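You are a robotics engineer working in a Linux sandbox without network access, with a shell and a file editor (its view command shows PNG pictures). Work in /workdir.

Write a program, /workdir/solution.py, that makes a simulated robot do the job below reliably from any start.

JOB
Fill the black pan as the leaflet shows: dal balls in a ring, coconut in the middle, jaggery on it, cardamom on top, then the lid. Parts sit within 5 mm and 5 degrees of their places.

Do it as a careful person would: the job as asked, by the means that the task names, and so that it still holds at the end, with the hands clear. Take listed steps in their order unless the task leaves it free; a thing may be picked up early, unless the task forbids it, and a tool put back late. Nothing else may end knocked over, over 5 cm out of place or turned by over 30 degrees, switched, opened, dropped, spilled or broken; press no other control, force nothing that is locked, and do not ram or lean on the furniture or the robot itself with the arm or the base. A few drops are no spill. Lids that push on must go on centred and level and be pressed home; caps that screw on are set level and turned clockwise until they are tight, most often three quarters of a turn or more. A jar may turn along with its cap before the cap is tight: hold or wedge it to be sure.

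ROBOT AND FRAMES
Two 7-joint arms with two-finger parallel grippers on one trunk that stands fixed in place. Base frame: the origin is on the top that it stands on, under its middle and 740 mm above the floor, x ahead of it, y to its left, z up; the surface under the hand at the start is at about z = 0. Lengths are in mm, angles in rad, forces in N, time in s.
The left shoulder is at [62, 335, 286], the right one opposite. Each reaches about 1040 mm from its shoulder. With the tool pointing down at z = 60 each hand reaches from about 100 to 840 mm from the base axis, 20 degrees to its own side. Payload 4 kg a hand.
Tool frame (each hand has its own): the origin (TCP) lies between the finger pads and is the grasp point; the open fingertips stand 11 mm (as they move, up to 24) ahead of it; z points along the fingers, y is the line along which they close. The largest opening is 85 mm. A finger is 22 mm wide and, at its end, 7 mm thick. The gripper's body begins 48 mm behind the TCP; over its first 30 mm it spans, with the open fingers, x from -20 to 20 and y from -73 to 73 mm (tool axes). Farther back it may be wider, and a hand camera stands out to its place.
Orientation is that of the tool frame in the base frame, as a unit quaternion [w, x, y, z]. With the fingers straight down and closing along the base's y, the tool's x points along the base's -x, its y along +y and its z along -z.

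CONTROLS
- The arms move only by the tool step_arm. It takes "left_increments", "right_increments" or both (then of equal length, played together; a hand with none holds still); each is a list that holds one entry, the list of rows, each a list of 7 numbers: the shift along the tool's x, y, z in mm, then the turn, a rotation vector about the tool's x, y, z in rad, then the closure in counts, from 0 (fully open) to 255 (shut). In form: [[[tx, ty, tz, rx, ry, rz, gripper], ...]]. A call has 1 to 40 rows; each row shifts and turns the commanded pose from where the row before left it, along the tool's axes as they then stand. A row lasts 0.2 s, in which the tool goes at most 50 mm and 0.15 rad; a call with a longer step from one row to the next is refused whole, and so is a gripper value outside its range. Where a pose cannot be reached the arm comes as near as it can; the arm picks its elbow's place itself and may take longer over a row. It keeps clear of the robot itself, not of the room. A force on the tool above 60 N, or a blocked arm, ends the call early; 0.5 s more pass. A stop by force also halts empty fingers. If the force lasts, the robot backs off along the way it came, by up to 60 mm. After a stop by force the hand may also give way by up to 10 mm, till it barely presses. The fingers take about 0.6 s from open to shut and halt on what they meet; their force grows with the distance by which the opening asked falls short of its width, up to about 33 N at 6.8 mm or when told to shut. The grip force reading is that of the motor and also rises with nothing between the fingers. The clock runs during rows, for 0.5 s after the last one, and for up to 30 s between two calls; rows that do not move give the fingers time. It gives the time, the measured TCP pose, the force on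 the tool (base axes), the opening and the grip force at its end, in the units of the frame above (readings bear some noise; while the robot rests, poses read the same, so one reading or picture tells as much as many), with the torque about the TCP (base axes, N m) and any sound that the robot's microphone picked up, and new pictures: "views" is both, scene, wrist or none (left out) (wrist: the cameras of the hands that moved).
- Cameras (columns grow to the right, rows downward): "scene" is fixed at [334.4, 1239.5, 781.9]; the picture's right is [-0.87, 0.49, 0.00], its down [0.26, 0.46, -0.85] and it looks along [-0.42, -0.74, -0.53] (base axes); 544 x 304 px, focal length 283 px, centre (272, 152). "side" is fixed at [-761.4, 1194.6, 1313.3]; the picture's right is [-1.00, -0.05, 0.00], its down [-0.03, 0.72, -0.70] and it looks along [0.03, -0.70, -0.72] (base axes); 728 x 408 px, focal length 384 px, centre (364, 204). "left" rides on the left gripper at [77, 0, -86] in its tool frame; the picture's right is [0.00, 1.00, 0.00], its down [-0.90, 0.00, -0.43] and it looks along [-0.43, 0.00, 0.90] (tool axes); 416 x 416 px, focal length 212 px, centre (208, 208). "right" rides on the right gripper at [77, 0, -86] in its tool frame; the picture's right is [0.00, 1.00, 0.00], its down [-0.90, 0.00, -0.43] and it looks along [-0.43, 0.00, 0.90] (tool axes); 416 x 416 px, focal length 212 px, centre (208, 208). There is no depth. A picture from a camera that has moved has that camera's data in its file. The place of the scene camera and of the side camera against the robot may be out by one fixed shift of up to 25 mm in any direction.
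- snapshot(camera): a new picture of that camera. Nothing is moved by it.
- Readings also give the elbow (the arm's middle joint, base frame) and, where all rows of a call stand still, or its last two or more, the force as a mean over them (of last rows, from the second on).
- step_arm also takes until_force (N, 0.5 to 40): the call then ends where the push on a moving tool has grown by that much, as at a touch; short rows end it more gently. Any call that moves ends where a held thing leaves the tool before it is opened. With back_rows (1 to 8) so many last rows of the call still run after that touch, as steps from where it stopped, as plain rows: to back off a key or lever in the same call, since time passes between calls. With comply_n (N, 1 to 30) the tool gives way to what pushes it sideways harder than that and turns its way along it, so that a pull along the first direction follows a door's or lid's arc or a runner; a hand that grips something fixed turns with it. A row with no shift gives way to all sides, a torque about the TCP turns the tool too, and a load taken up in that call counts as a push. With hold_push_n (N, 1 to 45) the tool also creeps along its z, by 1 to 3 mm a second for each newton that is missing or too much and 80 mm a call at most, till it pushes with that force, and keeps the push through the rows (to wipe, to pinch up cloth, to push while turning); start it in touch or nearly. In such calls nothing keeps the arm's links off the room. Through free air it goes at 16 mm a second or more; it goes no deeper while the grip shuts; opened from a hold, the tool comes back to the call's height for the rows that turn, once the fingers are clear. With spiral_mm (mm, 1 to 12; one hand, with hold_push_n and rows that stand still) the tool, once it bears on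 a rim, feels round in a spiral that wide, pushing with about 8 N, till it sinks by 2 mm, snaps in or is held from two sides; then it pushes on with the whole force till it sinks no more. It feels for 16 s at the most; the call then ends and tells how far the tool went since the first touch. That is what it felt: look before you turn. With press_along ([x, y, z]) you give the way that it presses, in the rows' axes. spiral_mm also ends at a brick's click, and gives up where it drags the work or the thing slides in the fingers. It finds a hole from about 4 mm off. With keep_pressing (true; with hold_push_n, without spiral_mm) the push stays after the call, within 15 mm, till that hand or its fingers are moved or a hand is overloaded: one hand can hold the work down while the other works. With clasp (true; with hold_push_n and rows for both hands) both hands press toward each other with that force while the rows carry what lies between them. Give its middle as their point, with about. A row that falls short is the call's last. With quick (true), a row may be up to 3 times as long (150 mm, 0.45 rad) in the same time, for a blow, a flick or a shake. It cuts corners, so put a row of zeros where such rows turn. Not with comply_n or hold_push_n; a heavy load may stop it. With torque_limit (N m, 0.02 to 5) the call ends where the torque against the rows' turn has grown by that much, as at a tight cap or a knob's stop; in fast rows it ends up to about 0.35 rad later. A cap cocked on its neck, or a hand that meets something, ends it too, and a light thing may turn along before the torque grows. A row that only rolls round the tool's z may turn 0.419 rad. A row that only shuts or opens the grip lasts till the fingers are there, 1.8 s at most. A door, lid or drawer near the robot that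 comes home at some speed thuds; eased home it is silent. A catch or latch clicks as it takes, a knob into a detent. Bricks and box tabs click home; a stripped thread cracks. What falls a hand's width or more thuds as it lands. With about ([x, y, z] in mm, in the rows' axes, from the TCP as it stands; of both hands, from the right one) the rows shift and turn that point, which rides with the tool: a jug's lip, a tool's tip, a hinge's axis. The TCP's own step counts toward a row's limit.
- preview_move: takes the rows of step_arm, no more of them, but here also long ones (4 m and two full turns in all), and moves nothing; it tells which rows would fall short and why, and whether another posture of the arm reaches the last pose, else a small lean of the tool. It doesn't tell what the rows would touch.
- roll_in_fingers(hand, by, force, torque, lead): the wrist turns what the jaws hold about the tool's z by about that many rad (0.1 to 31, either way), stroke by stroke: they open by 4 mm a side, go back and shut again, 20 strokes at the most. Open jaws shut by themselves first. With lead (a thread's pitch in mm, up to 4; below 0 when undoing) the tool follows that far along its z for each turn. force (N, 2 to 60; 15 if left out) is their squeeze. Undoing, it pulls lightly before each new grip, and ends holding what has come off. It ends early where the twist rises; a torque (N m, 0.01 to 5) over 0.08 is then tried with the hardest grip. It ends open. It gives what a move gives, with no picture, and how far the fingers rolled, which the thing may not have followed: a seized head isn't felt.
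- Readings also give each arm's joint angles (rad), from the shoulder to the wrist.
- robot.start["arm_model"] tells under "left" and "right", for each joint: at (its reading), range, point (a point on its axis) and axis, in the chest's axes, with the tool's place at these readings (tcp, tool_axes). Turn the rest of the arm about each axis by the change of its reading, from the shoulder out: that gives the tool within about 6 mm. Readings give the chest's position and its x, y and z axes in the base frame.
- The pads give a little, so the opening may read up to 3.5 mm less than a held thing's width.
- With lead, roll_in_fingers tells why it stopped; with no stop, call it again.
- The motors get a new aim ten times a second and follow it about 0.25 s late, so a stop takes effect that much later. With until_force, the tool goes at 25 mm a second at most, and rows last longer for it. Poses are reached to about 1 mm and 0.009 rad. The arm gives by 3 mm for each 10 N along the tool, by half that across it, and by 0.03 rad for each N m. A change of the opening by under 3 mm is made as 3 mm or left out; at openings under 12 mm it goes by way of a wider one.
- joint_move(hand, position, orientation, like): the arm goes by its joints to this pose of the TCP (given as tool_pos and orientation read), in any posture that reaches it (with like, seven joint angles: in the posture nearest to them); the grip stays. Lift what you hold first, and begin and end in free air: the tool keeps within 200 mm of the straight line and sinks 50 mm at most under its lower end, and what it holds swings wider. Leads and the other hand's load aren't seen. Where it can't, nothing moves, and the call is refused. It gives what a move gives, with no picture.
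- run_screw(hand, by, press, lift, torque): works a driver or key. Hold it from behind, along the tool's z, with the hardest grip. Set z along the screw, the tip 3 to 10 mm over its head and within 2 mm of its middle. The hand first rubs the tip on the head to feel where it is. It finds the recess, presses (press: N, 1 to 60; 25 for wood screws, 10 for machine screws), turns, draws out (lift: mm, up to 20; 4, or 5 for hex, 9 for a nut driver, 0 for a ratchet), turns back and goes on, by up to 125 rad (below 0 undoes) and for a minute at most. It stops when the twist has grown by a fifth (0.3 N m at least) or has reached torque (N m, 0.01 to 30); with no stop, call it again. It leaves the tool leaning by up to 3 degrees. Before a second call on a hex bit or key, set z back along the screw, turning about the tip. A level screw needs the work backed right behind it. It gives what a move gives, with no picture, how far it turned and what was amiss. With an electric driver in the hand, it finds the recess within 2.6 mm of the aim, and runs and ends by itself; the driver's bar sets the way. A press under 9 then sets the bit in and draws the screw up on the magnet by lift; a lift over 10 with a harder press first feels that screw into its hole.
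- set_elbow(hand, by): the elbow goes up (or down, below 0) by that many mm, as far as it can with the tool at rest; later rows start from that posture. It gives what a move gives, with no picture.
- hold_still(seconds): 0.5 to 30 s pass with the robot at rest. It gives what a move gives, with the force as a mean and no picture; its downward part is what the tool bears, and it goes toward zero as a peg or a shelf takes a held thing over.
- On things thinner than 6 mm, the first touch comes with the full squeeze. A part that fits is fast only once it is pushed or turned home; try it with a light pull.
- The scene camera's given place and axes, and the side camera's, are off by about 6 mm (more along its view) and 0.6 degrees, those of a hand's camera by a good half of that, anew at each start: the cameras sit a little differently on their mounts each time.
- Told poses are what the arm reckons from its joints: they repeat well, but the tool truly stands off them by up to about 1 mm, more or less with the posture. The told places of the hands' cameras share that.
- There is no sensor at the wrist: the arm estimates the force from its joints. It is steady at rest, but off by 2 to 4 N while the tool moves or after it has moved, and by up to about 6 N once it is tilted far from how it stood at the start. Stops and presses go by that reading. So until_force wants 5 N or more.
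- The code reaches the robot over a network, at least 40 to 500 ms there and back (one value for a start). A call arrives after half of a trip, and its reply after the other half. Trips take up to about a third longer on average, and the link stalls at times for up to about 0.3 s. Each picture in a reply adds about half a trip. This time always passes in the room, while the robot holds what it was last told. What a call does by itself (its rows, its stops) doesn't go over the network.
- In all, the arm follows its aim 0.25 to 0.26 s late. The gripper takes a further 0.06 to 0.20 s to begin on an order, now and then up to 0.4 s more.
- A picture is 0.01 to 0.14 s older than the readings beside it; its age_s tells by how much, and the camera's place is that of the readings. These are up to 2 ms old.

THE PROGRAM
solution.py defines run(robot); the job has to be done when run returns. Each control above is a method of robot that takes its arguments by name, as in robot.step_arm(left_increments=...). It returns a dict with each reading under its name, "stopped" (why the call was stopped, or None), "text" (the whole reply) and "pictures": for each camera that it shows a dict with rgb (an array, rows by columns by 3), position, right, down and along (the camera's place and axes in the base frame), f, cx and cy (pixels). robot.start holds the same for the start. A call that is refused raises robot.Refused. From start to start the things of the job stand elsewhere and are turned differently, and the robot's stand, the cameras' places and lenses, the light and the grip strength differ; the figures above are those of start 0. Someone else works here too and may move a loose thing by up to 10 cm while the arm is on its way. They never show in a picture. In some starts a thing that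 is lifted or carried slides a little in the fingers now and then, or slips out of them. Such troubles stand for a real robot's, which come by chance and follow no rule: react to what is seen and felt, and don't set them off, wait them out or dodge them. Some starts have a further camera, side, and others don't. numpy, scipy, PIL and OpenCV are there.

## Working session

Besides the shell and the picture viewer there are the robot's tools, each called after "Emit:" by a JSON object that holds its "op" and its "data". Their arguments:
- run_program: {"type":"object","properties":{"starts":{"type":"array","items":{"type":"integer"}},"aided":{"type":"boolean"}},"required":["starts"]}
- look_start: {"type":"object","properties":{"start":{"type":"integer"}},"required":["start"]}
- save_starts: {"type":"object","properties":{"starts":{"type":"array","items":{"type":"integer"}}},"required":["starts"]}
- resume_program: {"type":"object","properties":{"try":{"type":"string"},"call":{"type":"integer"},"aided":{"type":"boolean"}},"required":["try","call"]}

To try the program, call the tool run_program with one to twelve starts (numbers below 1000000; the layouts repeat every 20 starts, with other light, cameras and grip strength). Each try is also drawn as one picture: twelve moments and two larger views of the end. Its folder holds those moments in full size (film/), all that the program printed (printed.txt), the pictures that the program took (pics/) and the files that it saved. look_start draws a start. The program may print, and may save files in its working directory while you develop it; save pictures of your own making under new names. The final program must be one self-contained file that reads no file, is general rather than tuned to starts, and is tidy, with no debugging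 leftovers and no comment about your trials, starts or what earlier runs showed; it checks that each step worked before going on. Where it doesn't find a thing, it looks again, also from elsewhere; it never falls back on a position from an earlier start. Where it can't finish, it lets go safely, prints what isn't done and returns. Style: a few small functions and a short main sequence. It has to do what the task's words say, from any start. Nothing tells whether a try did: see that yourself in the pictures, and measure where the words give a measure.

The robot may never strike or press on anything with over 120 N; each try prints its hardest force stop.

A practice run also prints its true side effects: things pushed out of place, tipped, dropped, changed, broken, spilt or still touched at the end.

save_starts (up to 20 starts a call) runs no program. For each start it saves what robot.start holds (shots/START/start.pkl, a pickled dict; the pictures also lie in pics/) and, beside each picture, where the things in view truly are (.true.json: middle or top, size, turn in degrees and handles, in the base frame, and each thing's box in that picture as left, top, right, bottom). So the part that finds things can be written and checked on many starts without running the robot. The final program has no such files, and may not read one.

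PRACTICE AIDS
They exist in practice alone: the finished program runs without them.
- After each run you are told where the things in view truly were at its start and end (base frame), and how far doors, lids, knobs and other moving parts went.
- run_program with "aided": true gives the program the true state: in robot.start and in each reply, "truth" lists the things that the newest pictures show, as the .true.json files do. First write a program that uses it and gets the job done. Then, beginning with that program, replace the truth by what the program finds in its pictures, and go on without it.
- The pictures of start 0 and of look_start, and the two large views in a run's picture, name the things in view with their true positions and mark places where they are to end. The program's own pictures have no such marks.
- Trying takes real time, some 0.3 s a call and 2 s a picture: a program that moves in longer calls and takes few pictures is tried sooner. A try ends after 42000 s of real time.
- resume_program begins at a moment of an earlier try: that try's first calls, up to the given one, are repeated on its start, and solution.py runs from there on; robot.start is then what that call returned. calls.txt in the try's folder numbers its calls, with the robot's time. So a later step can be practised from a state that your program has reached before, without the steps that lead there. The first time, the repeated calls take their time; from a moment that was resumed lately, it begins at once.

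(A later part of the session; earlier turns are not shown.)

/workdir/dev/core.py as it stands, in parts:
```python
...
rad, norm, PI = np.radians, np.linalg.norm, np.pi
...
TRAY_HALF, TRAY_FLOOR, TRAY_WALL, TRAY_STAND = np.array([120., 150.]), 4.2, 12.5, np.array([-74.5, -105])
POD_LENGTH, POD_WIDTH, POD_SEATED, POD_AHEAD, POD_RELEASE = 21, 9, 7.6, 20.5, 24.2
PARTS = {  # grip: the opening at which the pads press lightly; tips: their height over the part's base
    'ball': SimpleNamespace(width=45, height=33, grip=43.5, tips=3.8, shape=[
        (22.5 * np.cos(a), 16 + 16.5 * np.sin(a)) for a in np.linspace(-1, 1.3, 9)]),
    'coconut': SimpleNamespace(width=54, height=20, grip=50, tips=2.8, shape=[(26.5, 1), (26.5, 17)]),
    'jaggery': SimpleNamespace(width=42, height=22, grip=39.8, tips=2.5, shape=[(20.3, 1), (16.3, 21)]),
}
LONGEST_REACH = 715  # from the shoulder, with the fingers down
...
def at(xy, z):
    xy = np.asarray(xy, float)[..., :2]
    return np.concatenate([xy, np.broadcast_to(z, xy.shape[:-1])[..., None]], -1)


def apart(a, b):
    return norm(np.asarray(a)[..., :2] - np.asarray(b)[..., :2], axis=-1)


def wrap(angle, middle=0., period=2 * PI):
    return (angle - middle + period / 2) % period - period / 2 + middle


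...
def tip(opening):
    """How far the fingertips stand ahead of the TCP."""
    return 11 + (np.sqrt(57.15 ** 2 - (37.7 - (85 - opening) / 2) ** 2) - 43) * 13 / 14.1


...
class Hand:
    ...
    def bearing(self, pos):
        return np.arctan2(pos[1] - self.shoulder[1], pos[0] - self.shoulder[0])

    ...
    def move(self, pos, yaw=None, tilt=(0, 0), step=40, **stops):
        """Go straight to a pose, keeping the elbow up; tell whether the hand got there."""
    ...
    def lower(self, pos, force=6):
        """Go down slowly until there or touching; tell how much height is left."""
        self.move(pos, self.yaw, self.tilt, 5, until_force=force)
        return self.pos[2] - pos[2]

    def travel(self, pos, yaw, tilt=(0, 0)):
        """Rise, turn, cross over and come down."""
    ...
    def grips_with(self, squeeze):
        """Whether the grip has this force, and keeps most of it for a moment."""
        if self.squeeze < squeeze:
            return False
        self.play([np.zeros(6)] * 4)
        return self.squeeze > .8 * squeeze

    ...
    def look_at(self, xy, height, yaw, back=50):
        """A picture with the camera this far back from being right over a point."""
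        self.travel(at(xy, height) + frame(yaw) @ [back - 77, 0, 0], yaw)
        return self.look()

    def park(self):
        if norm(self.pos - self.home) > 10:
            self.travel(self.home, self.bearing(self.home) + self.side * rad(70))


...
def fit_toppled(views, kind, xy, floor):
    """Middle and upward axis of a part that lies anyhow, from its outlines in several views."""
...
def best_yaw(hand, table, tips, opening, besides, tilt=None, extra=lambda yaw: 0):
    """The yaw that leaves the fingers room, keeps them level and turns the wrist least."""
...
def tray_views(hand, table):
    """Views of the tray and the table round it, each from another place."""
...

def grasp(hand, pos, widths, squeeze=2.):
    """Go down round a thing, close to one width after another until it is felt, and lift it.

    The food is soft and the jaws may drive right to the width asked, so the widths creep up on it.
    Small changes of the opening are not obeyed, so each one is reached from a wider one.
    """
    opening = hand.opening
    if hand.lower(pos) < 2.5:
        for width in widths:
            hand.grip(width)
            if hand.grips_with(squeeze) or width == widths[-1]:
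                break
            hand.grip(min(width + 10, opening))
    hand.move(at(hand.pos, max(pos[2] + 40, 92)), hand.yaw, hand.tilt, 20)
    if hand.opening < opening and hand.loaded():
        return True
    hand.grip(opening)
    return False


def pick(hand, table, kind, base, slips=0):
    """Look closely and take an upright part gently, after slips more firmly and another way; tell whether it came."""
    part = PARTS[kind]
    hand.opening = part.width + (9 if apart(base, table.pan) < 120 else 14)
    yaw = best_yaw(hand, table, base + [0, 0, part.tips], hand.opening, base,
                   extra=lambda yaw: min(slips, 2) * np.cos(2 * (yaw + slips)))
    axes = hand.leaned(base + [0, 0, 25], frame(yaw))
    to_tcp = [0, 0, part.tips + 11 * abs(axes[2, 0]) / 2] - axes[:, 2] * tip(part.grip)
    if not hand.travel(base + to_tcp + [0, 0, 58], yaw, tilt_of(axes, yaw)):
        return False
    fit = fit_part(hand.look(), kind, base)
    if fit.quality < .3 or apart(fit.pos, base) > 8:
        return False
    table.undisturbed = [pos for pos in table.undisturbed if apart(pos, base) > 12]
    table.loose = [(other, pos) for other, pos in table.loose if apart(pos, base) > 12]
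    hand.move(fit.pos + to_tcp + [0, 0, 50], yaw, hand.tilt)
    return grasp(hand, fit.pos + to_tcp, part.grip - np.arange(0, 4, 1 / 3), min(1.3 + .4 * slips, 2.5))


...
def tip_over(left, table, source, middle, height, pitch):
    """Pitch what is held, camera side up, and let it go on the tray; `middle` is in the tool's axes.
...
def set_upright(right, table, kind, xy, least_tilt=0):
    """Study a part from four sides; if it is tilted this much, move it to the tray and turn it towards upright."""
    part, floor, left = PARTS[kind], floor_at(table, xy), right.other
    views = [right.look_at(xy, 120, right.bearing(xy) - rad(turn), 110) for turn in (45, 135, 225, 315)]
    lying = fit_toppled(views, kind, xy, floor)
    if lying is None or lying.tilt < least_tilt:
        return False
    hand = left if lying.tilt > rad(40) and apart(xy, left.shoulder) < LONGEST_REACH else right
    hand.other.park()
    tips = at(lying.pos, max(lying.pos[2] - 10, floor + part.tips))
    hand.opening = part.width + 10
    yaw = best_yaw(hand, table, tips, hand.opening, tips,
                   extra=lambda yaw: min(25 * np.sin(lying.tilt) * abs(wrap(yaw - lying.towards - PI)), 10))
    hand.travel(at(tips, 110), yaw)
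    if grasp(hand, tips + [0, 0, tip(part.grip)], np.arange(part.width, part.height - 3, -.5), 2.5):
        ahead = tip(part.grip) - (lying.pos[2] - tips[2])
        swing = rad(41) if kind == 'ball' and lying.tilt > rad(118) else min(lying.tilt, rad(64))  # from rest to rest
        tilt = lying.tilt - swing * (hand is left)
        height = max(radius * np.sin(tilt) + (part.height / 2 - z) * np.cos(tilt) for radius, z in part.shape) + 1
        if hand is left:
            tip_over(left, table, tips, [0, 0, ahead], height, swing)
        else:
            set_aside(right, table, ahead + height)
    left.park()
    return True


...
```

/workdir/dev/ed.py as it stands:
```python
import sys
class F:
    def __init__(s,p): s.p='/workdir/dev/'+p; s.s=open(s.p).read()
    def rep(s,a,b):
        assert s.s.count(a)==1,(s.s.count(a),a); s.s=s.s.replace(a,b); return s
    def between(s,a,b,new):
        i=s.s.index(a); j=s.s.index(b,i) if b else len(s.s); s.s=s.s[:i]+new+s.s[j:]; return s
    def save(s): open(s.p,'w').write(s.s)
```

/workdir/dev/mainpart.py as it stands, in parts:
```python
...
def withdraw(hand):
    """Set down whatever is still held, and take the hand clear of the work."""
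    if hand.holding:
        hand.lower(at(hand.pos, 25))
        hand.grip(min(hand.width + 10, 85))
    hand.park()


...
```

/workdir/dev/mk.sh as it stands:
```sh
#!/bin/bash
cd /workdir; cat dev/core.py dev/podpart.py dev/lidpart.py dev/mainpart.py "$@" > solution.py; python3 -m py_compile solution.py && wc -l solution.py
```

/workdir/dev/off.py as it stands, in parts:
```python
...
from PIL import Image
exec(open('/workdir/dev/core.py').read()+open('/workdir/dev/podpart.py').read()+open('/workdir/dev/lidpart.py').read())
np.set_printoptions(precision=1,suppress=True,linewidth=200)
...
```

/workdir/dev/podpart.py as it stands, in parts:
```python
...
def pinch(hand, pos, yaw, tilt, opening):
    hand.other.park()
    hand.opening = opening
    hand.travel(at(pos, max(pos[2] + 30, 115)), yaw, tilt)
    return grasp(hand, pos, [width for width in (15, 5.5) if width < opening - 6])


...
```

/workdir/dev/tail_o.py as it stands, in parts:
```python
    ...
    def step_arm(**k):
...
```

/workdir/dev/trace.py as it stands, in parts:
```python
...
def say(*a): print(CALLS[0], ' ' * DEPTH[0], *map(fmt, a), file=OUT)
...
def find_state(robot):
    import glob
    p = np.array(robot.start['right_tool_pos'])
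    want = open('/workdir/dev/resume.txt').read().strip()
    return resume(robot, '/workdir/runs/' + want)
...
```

View /tmp/j1.png

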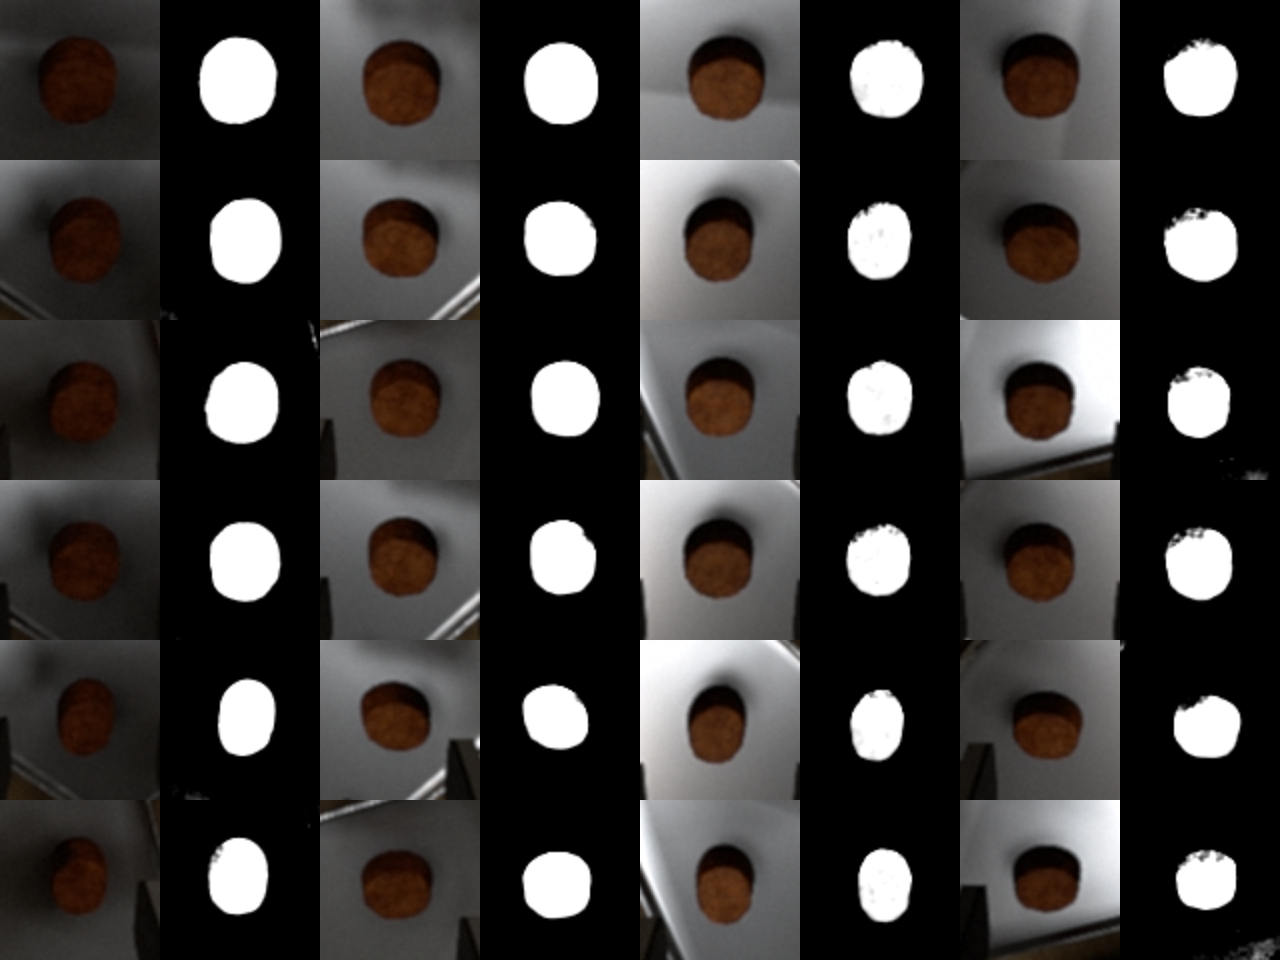

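```bash
cd /workdir; cat dev/grips.py; for a in "105 92 112" "103 505 522" "116 352 366" "116 644 656" "107 215 300"; do set -- $a; echo == $1; awk -v a=$2 -v b=$3 '$1>=a && $1<=b' runs/049_start$1/trace.txt | cut -c1-110 | awk '!($2=="grip" && $5<0.25 && $3>45)'; done
```

```text
import re,sys
for d in sys.argv[1:]:
    seq=[];out=[];top=0
    for l in open(f'/workdir/runs/{d}/trace.txt'):
        m=re.search(r'grip (\S+) (\S+) (\S+) ',l)
        if m:
            g=tuple(map(float,m.groups())); seq.append(g)
            if 30<g[0]<56: top=max(top,g[2])
        elif 'left the tool' in l: out.append('L'+l.split()[0])
        elif 'pick (' in l:
            out.append(l.split()[4][0]+('' if 'True' in l else 'F')); seq=[]
        elif 'fit_toppled' in l: out.append('TOP')
    print(d,' '.join(out),'max %.1f N'%top)
== 105
93  choose_part (R T 1) -> [ 274.2 -175.8    4.2]
99   STOP 5 (right hand): the held thing left the tool; the commanded pose is no
100   grip 43.50 44.40 1.00 [ 275.  -175.3   29.6] 1 j3 -0.03
102   STOP 6 (right hand): the held thing left the tool; the commanded pose is no
103   grip 43.17 44.10 2.00 [ 275.2 -175.3   30.1] 1 j3 -0.03
105  pick (R T ball [ 274.2 -175.8    4.2] 1) -> True
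== 103
509   grip 39.80 40.10 0.00 [ 334.8 -313.5   28.8] -62 j3 0.10
511   grip 39.47 39.60 1.20 [ 334.7 -313.5   28.8] -62 j3 0.10
513   grip 39.13 40.10 0.60 [ 334.7 -313.5   28.8] -62 j3 0.10
515   STOP 6 (right hand): the held thing left the tool; the commanded pose is no
516   grip 38.80 39.10 0.80 [ 334.7 -313.5   28.9] -62 j3 0.10
518   grip 38.47 38.40 1.40 [ 334.7 -313.5   28.9] -62 j3 0.10
520  pick (R T jaggery [ 334.3 -314.9    4.2] 0) -> True
== 116
352   pod_from_above (L T [348. -52.]) -> <pos=[346.8 -52.5   4.2] axis=1.43>
352      truth ([346.0, -52.0, 8.0], -8.0, 116)
356   grip 15 19.60 19.70 [346.2 -53.1  30.4] -8 j3 0.12
360    swivel l [0.9 0.6 0.  1.7 0.  0.9 0.2] [ 1.   0.6 -0.1  1.6  0.3  1.   1.1]
360    STOP and): the held thing left the tool; the commanded pose is now the meas
366    grip 22.20 22.00 0.10 [ 338.7 -226.    24.2] 117 j3 -0.22
== 116
646    grip 43.50 44.40 1.20 [361.2 203.   31.1] 35 j3 -0.28
648    grip 43.17 44.00 2.50 [361.2 203.   31.1] 35 j3 -0.28
650    STOP 4 (right hand): the held thing left the tool; the commanded pose is no
653   pick (R T ball [361.9 201.8   4.9]) -> False
== 107
217     pan [367.7  64.2] 46.15 off [ 1.9  1.6  2.2  1.8  1.1  1.   2.5 99. ] 
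221  choose_part (R T 7) -> [ 335.6 -313.2    4.2]
222   elbow r 0.36 0.36
224   elbow r 0.53 0.53
226  pick (R T jaggery [ 335.6 -313.2    4.2] 0) -> False
227   elbow r 0.41 0.41
229   elbow r 0.50 0.50
231     pan [367.5  64.4] 46.15 off [ 1.9  1.6  2.2  1.8  1.1  1.   2.5 99. ] 
235  choose_part (R T 7) -> [ 401.4 -321.1    4.2]
236  elbow r 0.36 0.36
238  elbow r 0.46 0.46
241  elbow r 0.41 0.41
256  fit_toppled (jaggery [ 401.4 -321.1] 4.20) -> <pos=[ 400.8 -321.1   16.2] tilt=0.07 towards=-2.23>
264   grip 39.80 40.30 1.10 [ 399.7 -321.4   28.1] -134 j3 -0.03
266   grip 39.47 40.00 2.10 [ 399.7 -321.4   28. ] -134 j3 -0.03
268  pick (R T jaggery [ 401.4 -321.1    4.2] 1) -> True
277  put (R T 7 [ 401.4 -321.1    4.2]) -> None
280     pan [367.4  64.2] 46.20 off [2.  1.6 2.2 1.8 1.1 1.1 2.5 1.6] 
287   pod_from_above (R T [ 304.3 -389.     4.2]) -> <pos=[ 303.3 -390.4    4.2] axis=0.70>
287      truth ([304.0, -389.0, 8.0], 127.0, 0)
287  locate_pod (R T) -> <pos=[ 303.3 -390.4    4.2] axis=0.70>
287  plan_pinch () -> <hand=R tips=[ 307.5 -386.9    3.4] pos=[ 307.5 -386.9   27.4] yaw=-2.44 tilt=[0. 0.] op
291  STOP 18 (right hand): the force on the tool changed by as much as was asked
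292  STOP 2 (right hand): the force on the tool changed by as much as was asked;
292  short R [ 307.5 -386.9   27.4] [ 0.3 -0.1  7.8] {'until_force': 6}
294  grip 17.00 16.80 0.10 [ 307.1 -387.2   91.5] -140 j3 -0.09
298     pan [367.6  64.2] 46.17 off [1.9 1.6 2.2 1.8 1.1 1.  2.6 1.7] 
299   elbow r -0.45 -0.28
```

```bash
cd /workdir; sed -n 292,312p runs/049_start102/calls.txt | cut -c1-220; cat > solution.py <<'E'
import numpy as np
def run(robot):
    def show(tag, r):
        t = [t for t in robot.snapshot(camera='left').get('truth', []) if 'jagg' in t['name']]
        print(tag, r['left_grip_width'], r['left_gripper_force'], t and {k: t[0][k] for k in t[0] if k in ('centre', 'size', 'yaw', 'tilt')})
    def grip(w, n=6):
        c = round(255 * (1 - w / 85.3))
        return robot.step_arm(left_increments=[[[0, 0, 0, 0, 0, 0, c]] * n])
    show('start', robot.start)
    for w in (40, 39.5, 39, 38.5, 38, 37.5):
        grip(w + 10)
        r = grip(w); show(w, r)
        r = grip(w, 2); print('   later', r['left_grip_width'], r['left_gripper_force'])
    show('end', grip(52))
E
```

```text
292 566.6 s step_arm
293 570.8 s step_arm
294 573.0 s step_arm
295 575.1 s step_arm
296 577.3 s step_arm
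297 579.5 s step_arm
298 581.7 s step_arm
299 583.9 s step_arm
300 586.1 s step_arm
301 588.3 s step_arm
302 590.5 s step_arm
303 592.6 s step_arm
304 594.8 s step_arm
305 597.1 s step_arm
306 599.5 s step_arm
307 601.7 s step_arm
308 603.5 s step_arm
309 605.5 s step_arm
310 607.7 s step_arm
311 609.8 s step_arm
312 612.1 s step_arm
```

Emit:
{"op": "resume_program", "data": {"try": "049_start102", "call": 303, "aided": true}}

```text
start 102: the program ran to its end; ended at 631 s after 27 calls; force stops 0; side effects: puran jaggery broken; picture: runs/050_start102/film.png
truly, at the start (base frame, mm): black puran pan middle [402.0, 63.0, 25.0], turned -91.0 degrees; dal ball middle [283.0, -160.0, 21.0], turned 90.0 degrees; dal ball middle [283.0, -235.0, 21.0], turned 140.0 degrees; dal ball middle [358.0, -160.0, 21.0], turned -170.0 degrees; dal ball middle [358.0, -235.0, 21.0], turned -120.0 degrees; dal ball middle [433.0, -160.0, 21.0], turned -70.0 degrees; dal ball middle [433.0, -235.0, 21.0], turned -20.0 degrees; coconut cake middle [423.0, -335.0, 14.0], turned 90.0 degrees; jaggery block middle [336.0, -312.0, 15.0], turned 90.0 degrees; large cardamom middle [334.0, -381.0, 8.0], turned 141.0 degrees; glass lid middle [360.0, 319.0, 34.0], turned -91.0 degrees; puran leaflet middle [640.0, -104.0, 133.0], turned -91.0 degrees; ingredient tray middle [358.0, -260.0, 9.0], turned -90.0 degrees; orange t-shirt middle [377.0, -568.0, 36.0], its own corners (two of the hem, then the upper outer ends) [[373.0, -489.0, 5.0], [381.0, -561.0, 5.0], [279.0, -617.0, 5.0], [454.0, -513.0, 5.0]], the middle of its top edge [355.0, -652.0, 9.0], 21% lying open; washing basket middle [368.0, -565.0, 40.0], turned 180.0 degrees
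truly, at the end (base frame, mm): black puran pan middle [402.0, 63.0, 25.0], turned -91.0 degrees; dal ball middle [428.0, 63.0, 22.0], turned 149.0 degrees; dal ball middle [305.0, -5.0, 22.0], turned -160.0 degrees; dal ball middle [367.0, 99.0, 22.0], turned 146.0 degrees; dal ball middle [365.0, -41.0, 22.0], turned -164.0 degrees; dal ball middle [306.0, 65.0, 22.0], turned -97.0 degrees; dal ball middle [425.0, -6.0, 22.0], turned -23.0 degrees; coconut cake middle [366.0, 29.0, 15.0], turned 80.0 degrees; jaggery block middle [387.0, -264.0, 15.0], turned 87.0 degrees; large cardamom middle [334.0, -381.0, 8.0], turned 141.0 degrees; glass lid middle [360.0, 319.0, 34.0], turned -91.0 degrees; ingredient tray middle [358.0, -260.0, 9.0], turned -90.0 degrees; orange t-shirt middle [377.0, -568.0, 36.0], its own corners (two of the hem, then the upper outer ends) [[373.0, -489.0, 5.0], [381.0, -561.0, 5.0], [279.0, -617.0, 5.0], [454.0, -513.0, 5.0]], the middle of its top edge [355.0, -652.0, 9.0], 21% lying open; puran leaflet middle [640.0, -104.0, 133.0], turned -91.0 degrees; washing basket middle [368.0, -565.0, 40.0], turned 180.0 degrees; mill fittings board middle [323.0, -145.0, -359.0], turned -90.0 degrees
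start 49.2 0.1 {'centre': [388.0, -264.0, 15.0], 'size': [42.0, 42.0, 22.0], 'yaw': 87.0, 'tilt': 0}
40 40.5 0.1 {'centre': [387.0, -264.0, 15.0], 'size': [42.0, 42.0, 22.0], 'yaw': 87.0, 'tilt': 0}
   later 40.5 0.1
39.5 39.6 1.3 {'centre': [387.0, -264.0, 15.0], 'size': [42.0, 42.0, 22.0], 'yaw': 87.0, 'tilt': 0}
   later 39.6 0.6
39 40.0 1.3 {'centre': [387.0, -264.0, 15.0], 'size': [42.0, 42.0, 22.0], 'yaw': 87.0, 'tilt': 0}
   later 40.0 0.9
38.5 38.9 0.0 {'centre': [387.0, -264.0, 15.0], 'size': [42.0, 42.0, 22.0], 'yaw': 87.0, 'tilt': 0}
   later 38.9 0.0
38 38.0 0.0 {'centre': [387.0, -264.0, 15.0], 'size': [42.0, 42.0, 22.0], 'yaw': 87.0, 'tilt': 0}
   later 38.0 0.1
37.5 38.0 0.0 {'centre': [387.0, -264.0, 15.0], 'size': [42.0, 42.0, 22.0], 'yaw': 87.0, 'tilt': 0}
   later 38.0 0.2
end 52.0 0.0 {'centre': [387.0, -264.0, 15.0], 'size': [42.0, 42.0, 22.0], 'yaw': 87.0, 'tilt': 0}
```

```bash
cd /workdir; cat > dev/jag.py <<'E'
import re,sys,glob,os
kind=sys.argv[1]
for d in sorted(glob.glob('/workdir/runs/0[345]*')):
    if not os.path.exists(d+'/trace.txt') or os.path.basename(d)<sys.argv[2]: continue
    seq=[]
    for l in open(d+'/trace.txt'):
        m=re.search(r'grip (\S+) (\S+) (\S+) ',l)
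        if m:
            g=tuple(map(float,m.groups()))
            if g[2]>.25: seq.append('%.1f/%.1f/%.1f'%g)
            elif seq and g[0]<{'jaggery':41,'ball':44,'coconut':51}[kind]: seq.append('%.1f/-'%g[0])
        elif 'left the tool' in l: seq.append('L')
        elif 'pick (' in l:
            if kind in l and seq: print(os.path.basename(d)[:3],os.path.basename(d)[9:],' '.join(seq),'' if 'True' in l else 'F')
            seq=[]
        elif 'choose_part' in l or 'fit_toppled' in l: seq=[]
E
python3 dev/jag.py jaggery 034 | cut -c1-150
```

```text
034 1 39.7/40.0/1.1 39.2/39.6/2.7 
034 17 40.2/40.4/0.3 39.7/40.4/1.0 39.2/40.0/2.3 
034 3 40.2/40.4/0.5 39.7/- 39.2/40.0/0.9 38.7/39.6/1.8 
034 7 39.7/40.0/0.9 39.2/39.5/0.9 38.7/39.5/1.6 
035 14 39.8/40.0/1.2 39.4/40.4/1.2 L 39.1/- 38.8/- 38.4/- 38.1/38.4/1.5 37.8/38.0/1.9 37.4/38.0/2.9 37.1/38.0/2.4 
035 14 38.8/38.8/1.0 38.4/39.2/0.6 38.1/38.8/1.3 37.8/38.4/1.4 37.4/38.4/2.5 
035 17 40.1/40.4/0.3 39.8/40.0/1.1 39.4/40.0/1.5 39.1/40.0/1.5 38.8/40.0/1.8 38.4/39.6/3.6 
035 19 39.8/40.0/1.0 39.4/40.0/1.6 39.1/39.6/1.8 38.8/39.6/2.6 
035 7 39.8/40.0/1.0 39.4/40.5/1.1 L 39.1/40.0/0.5 38.8/39.5/0.7 38.4/39.2/1.2 38.1/39.2/1.9 37.8/38.8/7.2 L 
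038 0 39.8/40.3/0.4 39.5/39.9/1.7 
038 11 39.8/40.5/1.6 39.5/40.0/1.3 
038 12 39.8/40.3/1.2 39.5/40.0/2.4 
038 15 39.8/40.0/1.2 39.5/40.3/1.3 39.1/39.7/1.5 
038 5 39.8/40.5/0.6 39.5/40.1/1.1 39.1/39.4/2.3 
038 6 39.8/40.4/0.8 39.5/40.0/1.3 
038 8 39.8/40.4/0.3 39.5/40.0/2.0 
038 9 39.8/40.4/1.7 39.5/40.0/2.2 
041 12 39.8/40.3/1.1 39.5/40.0/2.0 
041 41 39.8/40.3/1.2 39.5/40.0/1.6 
041 42 39.5/40.1/1.5 39.1/39.5/2.3 
041 43 39.8/39.9/1.0 39.5/39.7/1.5 
041 44 39.8/40.5/1.2 39.5/40.1/1.3 
041 47 39.5/39.5/1.6 
041 50 39.8/40.4/0.6 39.5/40.0/1.6 
041 53 39.5/39.7/1.5 
041 54 39.5/39.6/0.6 39.1/- L 38.8/38.9/1.9 
041 57 39.8/40.0/1.1 39.5/40.4/1.2 39.1/40.0/1.6 
043 64 39.5/39.7/1.2 39.1/40.0/0.5 38.8/39.7/1.2 38.5/39.1/2.0 
043 68 39.8/40.0/0.4 39.5/40.0/0.6 39.1/39.6/1.9 
043 71 39.8/40.6/0.9 39.5/40.2/0.5 39.1/39.8/2.0 
044 60 39.8/40.0/0.6 39.5/39.7/1.8 
044 65 39.8/40.3/2.2 
044 66 39.8/40.3/0.7 39.5/40.0/1.6 
044 72 39.8/40.6/1.0 39.5/40.2/1.6 
044 75 39.8/40.0/0.7 39.5/- 39.1/39.6/1.8 
044 75 39.8/40.5/1.2 39.5/40.0/2.0 
045 81 39.8/40.5/0.7 39.5/40.0/1.5 
045 82 39.8/40.3/0.8 39.5/39.6/1.8 
045 83 39.8/40.0/1.3 
045 86 39.8/40.4/0.3 39.5/40.4/1.4 
045 87 39.8/40.0/0.4 39.5/39.5/1.3 
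045 90 39.8/40.3/0.7 39.5/40.0/1.7 
045 94 39.8/39.9/0.7 39.5/39.9/0.5 39.1/39.6/1.9 
045 96 39.8/40.5/1.1 39.5/39.9/1.7 
045 98 39.8/40.4/1.0 39.5/40.0/2.2 
047 69 39.8/40.3/0.4 39.5/40.0/1.3 
049 101 39.8/40.3/0.8 39.5/40.0/1.6 39.1/39.7/2.1 
049 103 39.5/39.6/1.2 39.1/40.1/0.6 L 38.8/39.1/0.8 38.5/38.4/1.4 
049 105 39.8/40.3/0.3 39.5/40.0/1.4 39.1/40.0/1.5 
049 107 39.8/40.3/1.1 39.5/40.0/2.1 
049 109 39.8/40.4/0.6 39.5/40.0/1.8 
049 110 39.8/40.4/0.7 39.5/40.0/1.3 
049 114 39.8/40.0/0.9 39.5/40.3/0.6 39.1/39.6/1.5 
049 116 39.8/40.0/0.8 39.5/40.4/0.9 39.1/40.0/1.6 38.8/39.6/2.6 
049 118 39.8/39.9/1.0 39.5/39.9/1.8 
```

```bash
cd /workdir; cat > solution.py <<'E'
import numpy as np
def run(robot):
    def grip(c, n=6):
        r = robot.step_arm(left_increments=[[[0, 0, 0, 0, 0, 0, c]] * n])
        return '%.1f/%.1f%s' % (r['left_grip_width'], r['left_gripper_force'], 'L' if r['stopped'] else '')
    for c in (136, 136, 137, 137, 137, 137, 138, 138, 138, 138, 137, 139, 139, 139, 137, 140, 137):
        grip(c - 30)
        print(c, '%.2f' % (85.3 * (1 - c / 255)), grip(c, 1), grip(c, 1), grip(c, 1), grip(c, 6))
    grip(100)
E
```

```text
(no output)
```

Emit:
{"op": "resume_program", "data": {"try": "049_start102", "call": 303, "aided": true}}

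```text
start 102: the program ran to its end; ended at 720 s after 86 calls; force stops 0; side effects: puran jaggery broken; picture: runs/051_start102/film.png
truly, at the start (base frame, mm): black puran pan middle [402.0, 63.0, 25.0], turned -91.0 degrees; dal ball middle [283.0, -160.0, 21.0], turned 90.0 degrees; dal ball middle [283.0, -235.0, 21.0], turned 140.0 degrees; dal ball middle [358.0, -160.0, 21.0], turned -170.0 degrees; dal ball middle [358.0, -235.0, 21.0], turned -120.0 degrees; dal ball middle [433.0, -160.0, 21.0], turned -70.0 degrees; dal ball middle [433.0, -235.0, 21.0], turned -20.0 degrees; coconut cake middle [423.0, -335.0, 14.0], turned 90.0 degrees; jaggery block middle [336.0, -312.0, 15.0], turned 90.0 degrees; large cardamom middle [334.0, -381.0, 8.0], turned 141.0 degrees; glass lid middle [360.0, 319.0, 34.0], turned -91.0 degrees; puran leaflet middle [640.0, -104.0, 133.0], turned -91.0 degrees; ingredient tray middle [358.0, -260.0, 9.0], turned -90.0 degrees; orange t-shirt middle [377.0, -568.0, 36.0], its own corners (two of the hem, then the upper outer ends) [[373.0, -489.0, 5.0], [381.0, -561.0, 5.0], [279.0, -617.0, 5.0], [454.0, -513.0, 5.0]], the middle of its top edge [355.0, -652.0, 9.0], 21% lying open; washing basket middle [368.0, -565.0, 40.0], turned 180.0 degrees
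truly, at the end (base frame, mm): black puran pan middle [402.0, 63.0, 25.0], turned -91.0 degrees; dal ball middle [428.0, 63.0, 22.0], turned 149.0 degrees; dal ball middle [305.0, -5.0, 22.0], turned -160.0 degrees; dal ball middle [367.0, 99.0, 22.0], turned 146.0 degrees; dal ball middle [365.0, -41.0, 22.0], turned -164.0 degrees; dal ball middle [306.0, 65.0, 22.0], turned -97.0 degrees; dal ball middle [425.0, -6.0, 22.0], turned -23.0 degrees; coconut cake middle [366.0, 29.0, 15.0], turned 80.0 degrees; jaggery block middle [387.0, -264.0, 15.0], turned 87.0 degrees; large cardamom middle [334.0, -381.0, 8.0], turned 141.0 degrees; glass lid middle [360.0, 319.0, 34.0], turned -91.0 degrees; ingredient tray middle [358.0, -260.0, 9.0], turned -90.0 degrees; orange t-shirt middle [377.0, -568.0, 36.0], its own corners (two of the hem, then the upper outer ends) [[373.0, -489.0, 5.0], [381.0, -561.0, 5.0], [279.0, -617.0, 5.0], [454.0, -513.0, 5.0]], the middle of its top edge [355.0, -652.0, 9.0], 21% lying open; puran leaflet middle [640.0, -104.0, 133.0], turned -91.0 degrees; washing basket middle [368.0, -565.0, 40.0], turned 180.0 degrees; mill fittings board middle [323.0, -145.0, -359.0], turned -90.0 degrees
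136 39.81 40.5/0.0 40.5/0.1 40.5/0.0 40.5/0.1
136 39.81 40.5/0.0 40.5/0.0 40.5/0.0 40.5/0.1
137 39.47 39.6/1.3 39.6/0.9 39.6/0.7 39.6/0.9
137 39.47 40.0/0.6 40.0/0.9 40.0/0.9 40.0/0.4
137 39.47 40.0/0.9 40.0/1.2 40.0/0.9 40.0/0.7
137 39.47 39.6/1.3 39.6/1.7 39.6/1.2 39.6/1.5
138 39.14 39.6/1.2 39.6/0.9 39.6/1.3 39.6/1.2
138 39.14 39.1/2.2 39.1/3.0 39.1/2.5 39.1/2.0
138 39.14 39.6/1.3 39.6/1.5 39.6/1.2 39.6/1.5
138 39.14 40.0/1.0 40.0/0.9 40.0/0.9 40.0/1.0
137 39.47 40.0/0.8 40.0/1.2 40.0/0.8 40.0/0.9
139 38.80 39.6/0.7 39.6/1.4 39.6/2.3 39.6/1.1
139 38.80 39.1/2.4 39.1/2.5 39.1/2.7 39.1/2.5
139 38.80 39.6/1.7 39.6/1.1 39.6/1.7 39.6/1.7
137 39.47 39.6/1.0 39.6/1.0 39.6/1.1 39.6/1.2
140 38.47 38.4/12.4 38.0/0.3L 38.0/0.0 38.0/0.1
137 39.47 39.1/0.1 39.1/0.1 39.1/0.1 39.1/0.2
```

```bash
cd /workdir; python3 dev/jag.py ball 038 > /tmp/b.txt; wc -l /tmp/b.txt; awk '{print NF-2}' /tmp/b.txt | sort -n | uniq -c | tr '\n' ';'; echo; awk 'NF>5' /tmp/b.txt | cut -c1-170; echo; python3 dev/jag.py coconut 041 | cut -c1-130
```

```text
357 /tmp/b.txt
    139 1;    166 2;     33 3;      7 4;      3 5;      1 6;      2 7;      2 8;      1 9;      1 10;      1 12;      1 24;
041 41 L 43.5/44.5/0.8 L 43.2/43.9/1.9 
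041 41 L 43.5/44.5/0.6 L 43.2/43.9/1.5 
041 42 L 43.5/44.5/1.1 43.2/44.5/1.2 42.8/44.1/2.0 
041 42 43.5/44.1/1.3 43.2/44.1/0.7 42.8/43.5/1.0 42.5/43.5/1.6 
041 54 L 43.5/44.4/0.5 L 43.2/43.9/0.8 L 42.8/43.7/1.5 
042 15 5.5/7.0/26.4 20.0/- 43.5/44.2/1.2 43.2/44.2/1.3 
042 15 5.5/7.7/6.7 15.7/- 15.0/19.5/17.3 28.2/- 5.5/7.0/27.5 20.0/- 43.5/44.5/2.8 
044 60 42.5/42.4/0.5 42.2/- 41.8/41.9/1.5 41.5/42.4/0.5 41.2/41.9/2.6 
044 60 42.2/41.9/0.3 41.8/42.4/0.5 41.5/41.9/1.2 41.2/41.9/0.9 40.8/41.6/1.4 40.5/41.6/1.9 40.2/41.6/3.0 
044 60 42.2/42.4/0.9 41.8/42.4/0.3 41.5/41.9/1.3 41.2/41.6/2.2 L 40.8/40.3/1.3 40.5/40.8/0.5 40.2/40.8/0.4 39.8/40.3/1.0 
044 72 43.5/44.1/0.7 43.2/43.7/1.8 L 42.8/42.5/0.9 42.5/42.9/0.4 42.2/42.9/0.3 41.8/42.5/1.3 41.5/42.5/2.2 
045 69 40.8/41.2/0.3 40.5/- 40.2/- 39.8/- F
045 82 5.5/7.3/27.4 15.3/- 15.0/18.8/21.6 27.8/- 5.5/7.3/26.8 14.9/- 15.0/18.8/19.2 27.8/- 5.5/6.9/30.9 14.9/- 15.0/18.8/19.7 27.8/- 5.5/6.3/33.6 15.0/- 25.0/- 5.5/- 29.0
045 86 43.5/44.4/1.3 43.2/44.0/1.1 42.8/44.0/1.1 L 42.5/44.0/2.2 
045 86 L 43.5/44.4/0.8 L 43.2/44.0/2.2 
049 105 L 43.5/44.4/1.0 L 43.2/44.1/2.0 
049 116 5.5/7.2/27.3 15.2/- 5.5/7.6/6.9 15.6/- 15.0/19.6/19.7 L 22.2/- 5.5/8.8/20.9 16.8/- 5.5/8.4/21.7 15.0/- 43.5/44.4/2.2 
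049 116 5.5/7.6/7.8 15.6/- 15.0/19.6/19.5 28.6/- 5.5/8.4/11.6 15.0/- 43.5/44.4/1.2 43.2/44.0/2.5 L F
049 116 5.5/7.6/19.3 15.6/- 15.0/19.6/19.8 28.6/28.8/0.5 5.5/8.0/25.5 15.0/- 43.5/44.4/1.2 43.2/44.0/1.4 

041 12 50.0/50.6/1.6 
041 12 50.0/50.6/1.5 
041 41 50.0/50.0/2.1 
041 42 50.0/50.4/1.5 L F
041 42 50.0/50.4/2.0 
041 43 50.0/50.0/0.9 49.7/49.1/2.2 
041 44 50.0/50.0/1.5 
041 47 50.0/50.4/1.3 
041 50 50.0/50.0/1.4 
041 53 50.0/49.6/1.9 
041 54 50.0/50.4/2.0 
041 57 50.0/50.4/1.3 
043 64 50.0/49.9/1.6 
043 68 50.0/50.4/1.6 
043 68 50.0/50.0/0.6 49.7/49.2/1.9 
043 71 50.0/50.3/1.7 
044 60 50.0/49.6/1.6 
044 60 50.0/49.9/1.6 
044 65 50.0/49.9/1.9 
044 66 50.0/50.4/1.5 
044 72 50.0/49.9/1.2 L 49.7/49.5/1.3 
044 72 50.0/50.3/1.5 
044 72 L 50.0/50.7/1.4 49.7/49.9/1.3 
044 75 50.0/49.9/1.8 
045 81 50.0/50.5/1.9 
045 82 50.0/49.5/1.9 
045 83 50.0/49.6/1.6 
045 86 50.0/49.6/1.5 L 49.7/50.0/1.4 49.3/49.2/1.8 
045 87 50.0/50.0/1.5 
045 90 50.0/50.4/1.1 49.7/50.0/2.1 
045 90 50.0/50.8/2.0 49.7/50.4/1.8 
045 94 50.0/48.9/2.0 
045 96 50.0/50.1/1.3 
045 98 50.0/50.0/2.5 
047 69 50.0/50.4/2.3 L 
049 101 50.0/49.3/2.2 
049 102 50.0/49.9/1.7 
049 103 50.0/50.4/1.5 
049 105 50.0/50.5/1.5 
049 107 50.0/50.1/1.5 
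049 109 50.0/50.4/2.2 
049 110 50.0/50.0/1.6 
049 114 50.0/50.0/1.1 49.7/49.7/1.5 
049 116 50.0/50.4/1.0 49.7/50.0/1.8 
049 118 50.0/50.2/2.3 
```

```bash
cd /workdir; python3 - <<'E'
import sys; sys.path.insert(0,'dev')
from ed import F
f=F('core.py')
f.between("def grasp(hand, pos, widths, squeeze=2.):","    hand.move(at(hand.pos, max(pos[2] + 40, 92))",'''def close_on(hand, widths, squeeze):
    """Close to one width after another until the grip has this force.

    The food is soft and the jaws crush what stands well in their way, so the widths creep up on it, and one
    that touches is tried again before a narrower one. Small changes are not obeyed: each starts from wider.
    """
    opening = hand.opening
    for width in widths:
        for _ in range(3):
            if hand.opening < opening:
                hand.grip(min(width + 10, opening))
            hand.grip(width)
            if hand.grips_with(squeeze):
                return
            if not hand.holding:
                break


def grasp(hand, pos, widths, squeeze):
    """Go down round a thing, close on it and lift it; tell whether it came."""
    opening = hand.opening
    if hand.lower(pos) < 2.5:
        close_on(hand, widths, squeeze)
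''')
f.rep("part.grip - np.arange(0, 4, 1 / 3), min(1.3 + .4 * slips, 2.5))","part.grip - np.arange(0, 4, 1 / 3), part.squeeze + min(.2 * slips, .4))")
f.rep("np.arange(part.width, part.height - 3, -.5), 2.5):","np.arange(part.width, part.height - 3, -1 / 3), part.squeeze + .3):")
f.rep("# grip: the opening at which the pads press lightly; tips: their height over the part's base","# grip: the opening at which the pads press lightly, with the force squeeze; tips: their height over the base")
f.rep("grip=43.5, tips=3.8","grip=43.5, squeeze=1.3, tips=3.8").rep("grip=50, tips=2.8","grip=50, squeeze=1.3, tips=2.8").rep("grip=39.8, tips=2.5","grip=39.8, squeeze=1., tips=2.5")
f.save()
F('podpart.py').rep("if width < opening - 6])","if width < opening - 6], 2)").save()
E
sed -n '/^def close_on/,/^def pick/p' dev/core.py; cat dev/tail_p.py; ls runs/049_start102/state2*.pkl
```

```text
def close_on(hand, widths, squeeze):
    """Close to one width after another until the grip has this force.

    The food is soft and the jaws crush what stands well in their way, so the widths creep up on it, and one
    that touches is tried again before a narrower one. Small changes are not obeyed: each starts from wider.
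    """
    opening = hand.opening
    for width in widths:
        for _ in range(3):
            if hand.opening < opening:
                hand.grip(min(width + 10, opening))
            hand.grip(width)
            if hand.grips_with(squeeze):
                return
            if not hand.holding:
                break


def grasp(hand, pos, widths, squeeze):
    """Go down round a thing, close on it and lift it; tell whether it came."""
    opening = hand.opening
    if hand.lower(pos) < 2.5:
        close_on(hand, widths, squeeze)
    hand.move(at(hand.pos, max(pos[2] + 40, 92)), hand.yaw, hand.tilt, 20)
    if hand.opening < opening and hand.loaded():
        return True
    hand.grip(opening)
    return False


def pick(hand, table, kind, base, slips=0):


def dev_run(robot):
    left, right = Hand(robot, 'left'), Hand(robot, 'right')
    left.other, right.other = right, left
    table = SimpleNamespace(pan=np.array([400., 40]), handle=PI / 4, tray=None, loose=[], in_pan=[], strays=[],
                            taken=Counter(), pod=None, pod_upright=False, step=0)
    prepare(left, right, table)
    rng = np.random.default_rng(int(abs(robot.start['pictures']['left']['rgb'].astype(int).sum())) % 100000)
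    for step in range(5):
        survey_pan(right, table); base = choose_part(right, table, step)
        if pick(right, table, 'ball', base): put(right, table, step, base)
    survey_pan(right, table)
    data = []
    def ball():
        b = [t for t in LAST[0]['truth'] if 'dal ball' in t['name'] and apart(t['centre'], table.pan) > 120]
        return b[0] if b else None
    for k in range(9):
        next(tray_views(right, table)); b = ball()
        if b is None: break
        xy = np.array(b['centre'][:2]); right.opening = 85
        views = [right.look_at(xy, 110, right.bearing(xy) - rad(turn), 120) for turn in (45, 135, 225, 315)]
        views.append(right.look_at(xy, 70, right.bearing(xy) - rad(315), 30))
        b = ball() or b
        say('BALL', str(b))
        data.append((b, [v.picture for v in views], right.mount, right.floor_colour)); pickle.dump(data, open('balls.pkl', 'wb'))
        if k == 8 or apart(xy, left.shoulder) > LONGEST_REACH + 40: break
        right.park()
        table.loose = [(a, p) for a, p in table.loose if a != 'ball']
        tips = at(xy, max(b['centre'][2] - 10, 8))
        left.opening = 56
        turn = rng.random() * 2 * PI
        yaw = best_yaw(left, table, tips, 56, tips, extra=lambda yaw: 3 * abs(wrap(yaw - turn)))
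        left.travel(at(tips, 110), yaw)
        if grasp(left, tips + [0, 0, tip(43)], np.arange(45, 30, -.7)):
            say('held at', left.width)
            tip_over(left, table, tips, [0, 0, tip(43) - 10], 24.5 + rng.choice([0, 25]), rad(64))
        left.park()
    for hand in (left, right): withdraw(hand)
runs/049_start102/state222.pkl
runs/049_start102/state262.pkl
```

```bash
cd /workdir; cat > dev/tail_j.py <<'E'


def dev_run(robot):
    left, right, table = find_state(robot)
    rng = np.random.default_rng(3)
    data = []
    def jag():
        b = [t for t in LAST[0]['truth'] if 'jagg' in t['name']]
        return b[0] if b else None
    for k in range(8):
        next(tray_views(right, table)); b = jag()
        if b is None: break
        xy = np.array(b['centre'][:2]); right.opening = 70
        views = [right.look_at(xy, 120, right.bearing(xy) - rad(turn), 110) for turn in (45, 135, 225, 315)]
        b = jag() or b
        say('JAG', b['centre'][0], b['centre'][1], b['centre'][2], b['yaw'], b['tilt'], 'found', [p for kk, p in table.loose if kk == 'jaggery'])
        lying = fit_toppled(views, 'jaggery', xy, TRAY_FLOOR)
        data.append((b, [v.picture for v in views], right.mount, right.floor_colour)); pickle.dump(data, open('jag.pkl', 'wb'))
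        if k == 7 or apart(xy, left.shoulder) > LONGEST_REACH + 40: break
        right.park()
        table.loose = [(a, p) for a, p in table.loose if a != 'jaggery']
        tips = at(xy, max(b['centre'][2] - 10, 6.7))
        left.opening = 54
        side = 60 < b['tilt'] < 120 and lying
        turn = lying.towards if side else rng.random() * 2 * PI
        yaw = best_yaw(left, table, tips, 56, tips, extra=lambda yaw: 9 * abs(wrap(yaw - turn)))
        left.travel(at(tips, 110), yaw)
        if grasp(left, tips + [0, 0, tip(40)], np.arange(42, 19, -1 / 3), 1.2):
            say('held at', left.width)
            tip_over(left, table, tips, [0, 0, tip(40) - (b['centre'][2] - tips[2])], 24 + rng.choice([0, 8]), rad(70))
        left.park()
    for hand in (left, right): withdraw(hand)
E
echo 049_start102/state262.pkl > dev/resume.txt; dev/mk.sh dev/trace.py dev/tail_j.py
```

```text
1326 solution.py
```

Emit:
{"op": "resume_program", "data": {"try": "049_start102", "call": 262, "aided": true}}

```text
start 102: the program ran to its end; ended at 1586 s after 558 calls; force stops 0; side effects: none; picture: runs/052_start102/film.png
truly, at the start (base frame, mm): black puran pan middle [402.0, 63.0, 25.0], turned -91.0 degrees; dal ball middle [283.0, -160.0, 21.0], turned 90.0 degrees; dal ball middle [283.0, -235.0, 21.0], turned 140.0 degrees; dal ball middle [358.0, -160.0, 21.0], turned -170.0 degrees; dal ball middle [358.0, -235.0, 21.0], turned -120.0 degrees; dal ball middle [433.0, -160.0, 21.0], turned -70.0 degrees; dal ball middle [433.0, -235.0, 21.0], turned -20.0 degrees; coconut cake middle [423.0, -335.0, 14.0], turned 90.0 degrees; jaggery block middle [336.0, -312.0, 15.0], turned 90.0 degrees; large cardamom middle [334.0, -381.0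, 8.0], turned 141.0 degrees; glass lid middle [360.0, 319.0, 34.0], turned -91.0 degrees; puran leaflet middle [640.0, -104.0, 133.0], turned -91.0 degrees; ingredient tray middle [358.0, -260.0, 9.0], turned -90.0 degrees; orange t-shirt middle [377.0, -568.0, 36.0], its own corners (two of the hem, then the upper outer ends) [[373.0, -489.0, 5.0], [381.0, -561.0, 5.0], [279.0, -617.0, 5.0], [454.0, -513.0, 5.0]], the middle of its top edge [355.0, -652.0, 9.0], 21% lying open; washing basket middle [368.0, -565.0, 40.0], turned 180.0 degrees
truly, at the end (base frame, mm): black puran pan middle [402.0, 63.0, 25.0], turned -91.0 degrees; dal ball middle [428.0, 63.0, 22.0], turned 149.0 degrees; dal ball middle [305.0, -5.0, 22.0], turned -160.0 degrees; dal ball middle [367.0, 99.0, 22.0], turned 146.0 degrees; dal ball middle [365.0, -41.0, 22.0], turned -164.0 degrees; dal ball middle [306.0, 65.0, 22.0], turned -97.0 degrees; dal ball middle [425.0, -6.0, 22.0], turned -23.0 degrees; coconut cake middle [366.0, 29.0, 15.0], turned 80.0 degrees; jaggery block middle [400.0, -340.0, 15.0], turned -115.0 degrees; large cardamom middle [334.0, -381.0, 8.0], turned 141.0 degrees; glass lid middle [360.0, 319.0, 34.0], turned -91.0 degrees; orange t-shirt middle [377.0, -568.0, 36.0], its own corners (two of the hem, then the upper outer ends) [[373.0, -489.0, 5.0], [381.0, -561.0, 5.0], [279.0, -617.0, 5.0], [454.0, -513.0, 5.0]], the middle of its top edge [355.0, -652.0, 9.0], 21% lying open; washing basket middle [368.0, -565.0, 40.0], turned 180.0 degrees; red napkin middle [393.0, 579.0, 15.0], its own corners [[360.0, 549.0, 1.0], [303.0, 609.0, 7.0], [362.0, 640.0, 3.0], [485.0, 483.0, 1.0]], 33% lying open; ingredient tray middle [358.0, -260.0, 9.0], turned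 -90.0 degrees
```

```bash
cd /workdir; grep -E "JAG|toppled|held at|STOP" runs/052_start102/trace.txt | cut -c1-150
```

```text
284  JAG 387.00 -264.00 15.00 87.00 0 found ([ 388.5 -264.4    4.2])
284  fit_toppled (jaggery [ 387. -264.] 4.20) -> <pos=[ 387.3 -261.4   14.5] tilt=0.75 towards=1.15>
318  held at 40.00
355  JAG 392.00 -341.00 23.00 -147.00 99 found ([ 397.2 -345.1    4.2])
355  fit_toppled (jaggery [ 392. -341.] 4.20) -> <pos=[ 391.8 -340.3   23.5] tilt=1.67 towards=2.04>
419  JAG 392.00 -341.00 23.00 -147.00 99 found ([ 396.8 -345.7    4.2])
419  fit_toppled (jaggery [ 392. -341.] 4.20) -> <pos=[ 391.5 -340.6   23.5] tilt=1.69 towards=2.07>
473  held at 40.50
513  JAG 400.00 -342.00 15.00 -114.00 180 found ([ 403.  -346.     4.2])
513  fit_toppled (jaggery [ 400. -342.] 4.20) -> <pos=[ 399.6 -341.9   14.6] tilt=3.14 towards=1.45>
581  JAG 400.00 -341.00 15.00 -114.00 180 found ([ 403.2 -345.5    4.2])
581  fit_toppled (jaggery [ 400. -341.] 4.20) -> <pos=[ 399.8 -341.8   14.6] tilt=3.14 towards=1.66>
663  JAG 400.00 -342.00 15.00 -114.00 180 found ([ 403.3 -345.6    4.2])
663  fit_toppled (jaggery [ 400. -342.] 4.20) -> <pos=[ 399.9 -341.8   14.6] tilt=3.14 towards=-1.82>
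734  JAG 400.00 -341.00 15.00 -115.00 180 found ([ 402.7 -344.9    4.2])
734  fit_toppled (jaggery [ 400. -341.] 4.20) -> <pos=[ 399.4 -340.9   14.8] tilt=3.14 towards=-3.00>
812  JAG 400.00 -340.00 15.00 -115.00 180 found ([ 403.  -344.3    4.2])
812  fit_toppled (jaggery [ 400. -340.] 4.20) -> <pos=[ 399.4 -340.6   14.7] tilt=3.14 towards=-1.73>
```

```bash
cd /workdir; awk '$1>=513 && $1<=565' runs/052_start102/trace.txt | cut -c1-110 | awk '!($2=="grip" && $5<0.25 && $3>45)'; echo; awk '$1>=355 && $1<=400' runs/052_start102/trace.txt | cut -c1-110 | awk '!($2=="grip" && $5<0.25 && $3>45)'
```

```text
513  JAG 400.00 -342.00 15.00 -114.00 180 found ([ 403.  -346.     4.2])
513  fit_toppled (jaggery [ 400. -342.] 4.20) -> <pos=[ 399.6 -341.9   14.6] tilt=3.14 towards=1.45>
519  elbow l -0.44 -0.45
521  elbow l -0.44 -0.44
523  elbow l -0.44 -0.44
525  elbow l -0.44 -0.44
526  short L [ 400. -342.  160.] [-3.1 40.6  6.8] {}
527  elbow l -0.44 -0.44
531  short L [ 400.  -342.    28.8] [-2.5  9.5 14.9] {'until_force': 6}
533  elbow l 0.45 0.44
535  elbow l 0.45 0.45
537  elbow l 0.45 0.45
538  short L [ 397.5 -332.5   92. ] [-1.4  2.7 -1.3] {}
540  elbow l 0.45 0.45
542  elbow l 0.59 0.59
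544  elbow l 0.70 0.70
546  elbow l 0.73 0.73
548  elbow l 0.73 0.73
550  elbow l 0.73 0.73
552  elbow l 0.76 0.76
554  elbow l 0.76 0.76
556  elbow l 0.76 0.76
557  short L [ 396.1 -329.8  170.7] [-3.4  6.3 -8.4] {}
557  REFUSED joint_move it found no way there; nothing moved 
558  elbow l 0.76 0.76
560  elbow l 1.50 1.03

355  JAG 392.00 -341.00 23.00 -147.00 99 found ([ 397.2 -345.1    4.2])
355  fit_toppled (jaggery [ 392. -341.] 4.20) -> <pos=[ 391.8 -340.3   23.5] tilt=1.67 towards=2.04>
361  elbow l -0.38 -0.38
363  elbow l -0.38 -0.38
364  short L [ 392. -341.  160.] [-1.8 38.6  6.2] {}
365  elbow l -0.38 -0.38
369  short L [ 392.  -341.    35.1] [-1.8  7.7 11. ] {'until_force': 6}
371  elbow l 0.47 0.47
373  elbow l 0.47 0.47
375  elbow l 0.47 0.47
376  short L [ 390.2 -333.3   92. ] [-1.4  2.4 -1.3] {}
378  elbow l 0.47 0.47
380  elbow l 0.60 0.59
382  elbow l 0.69 0.69
384  elbow l 0.68 0.68
386  elbow l 0.68 0.68
388  elbow l 0.68 0.68
390  elbow l 0.68 0.68
392  elbow l 0.68 0.68
393  short L [ 388.7 -330.8  170.7] [ -2.9   6.1 -12.6] {}
393  REFUSED joint_move it found no way there; nothing moved 
394  elbow l 0.68 0.68
396  elbow l 0.65 0.14
```

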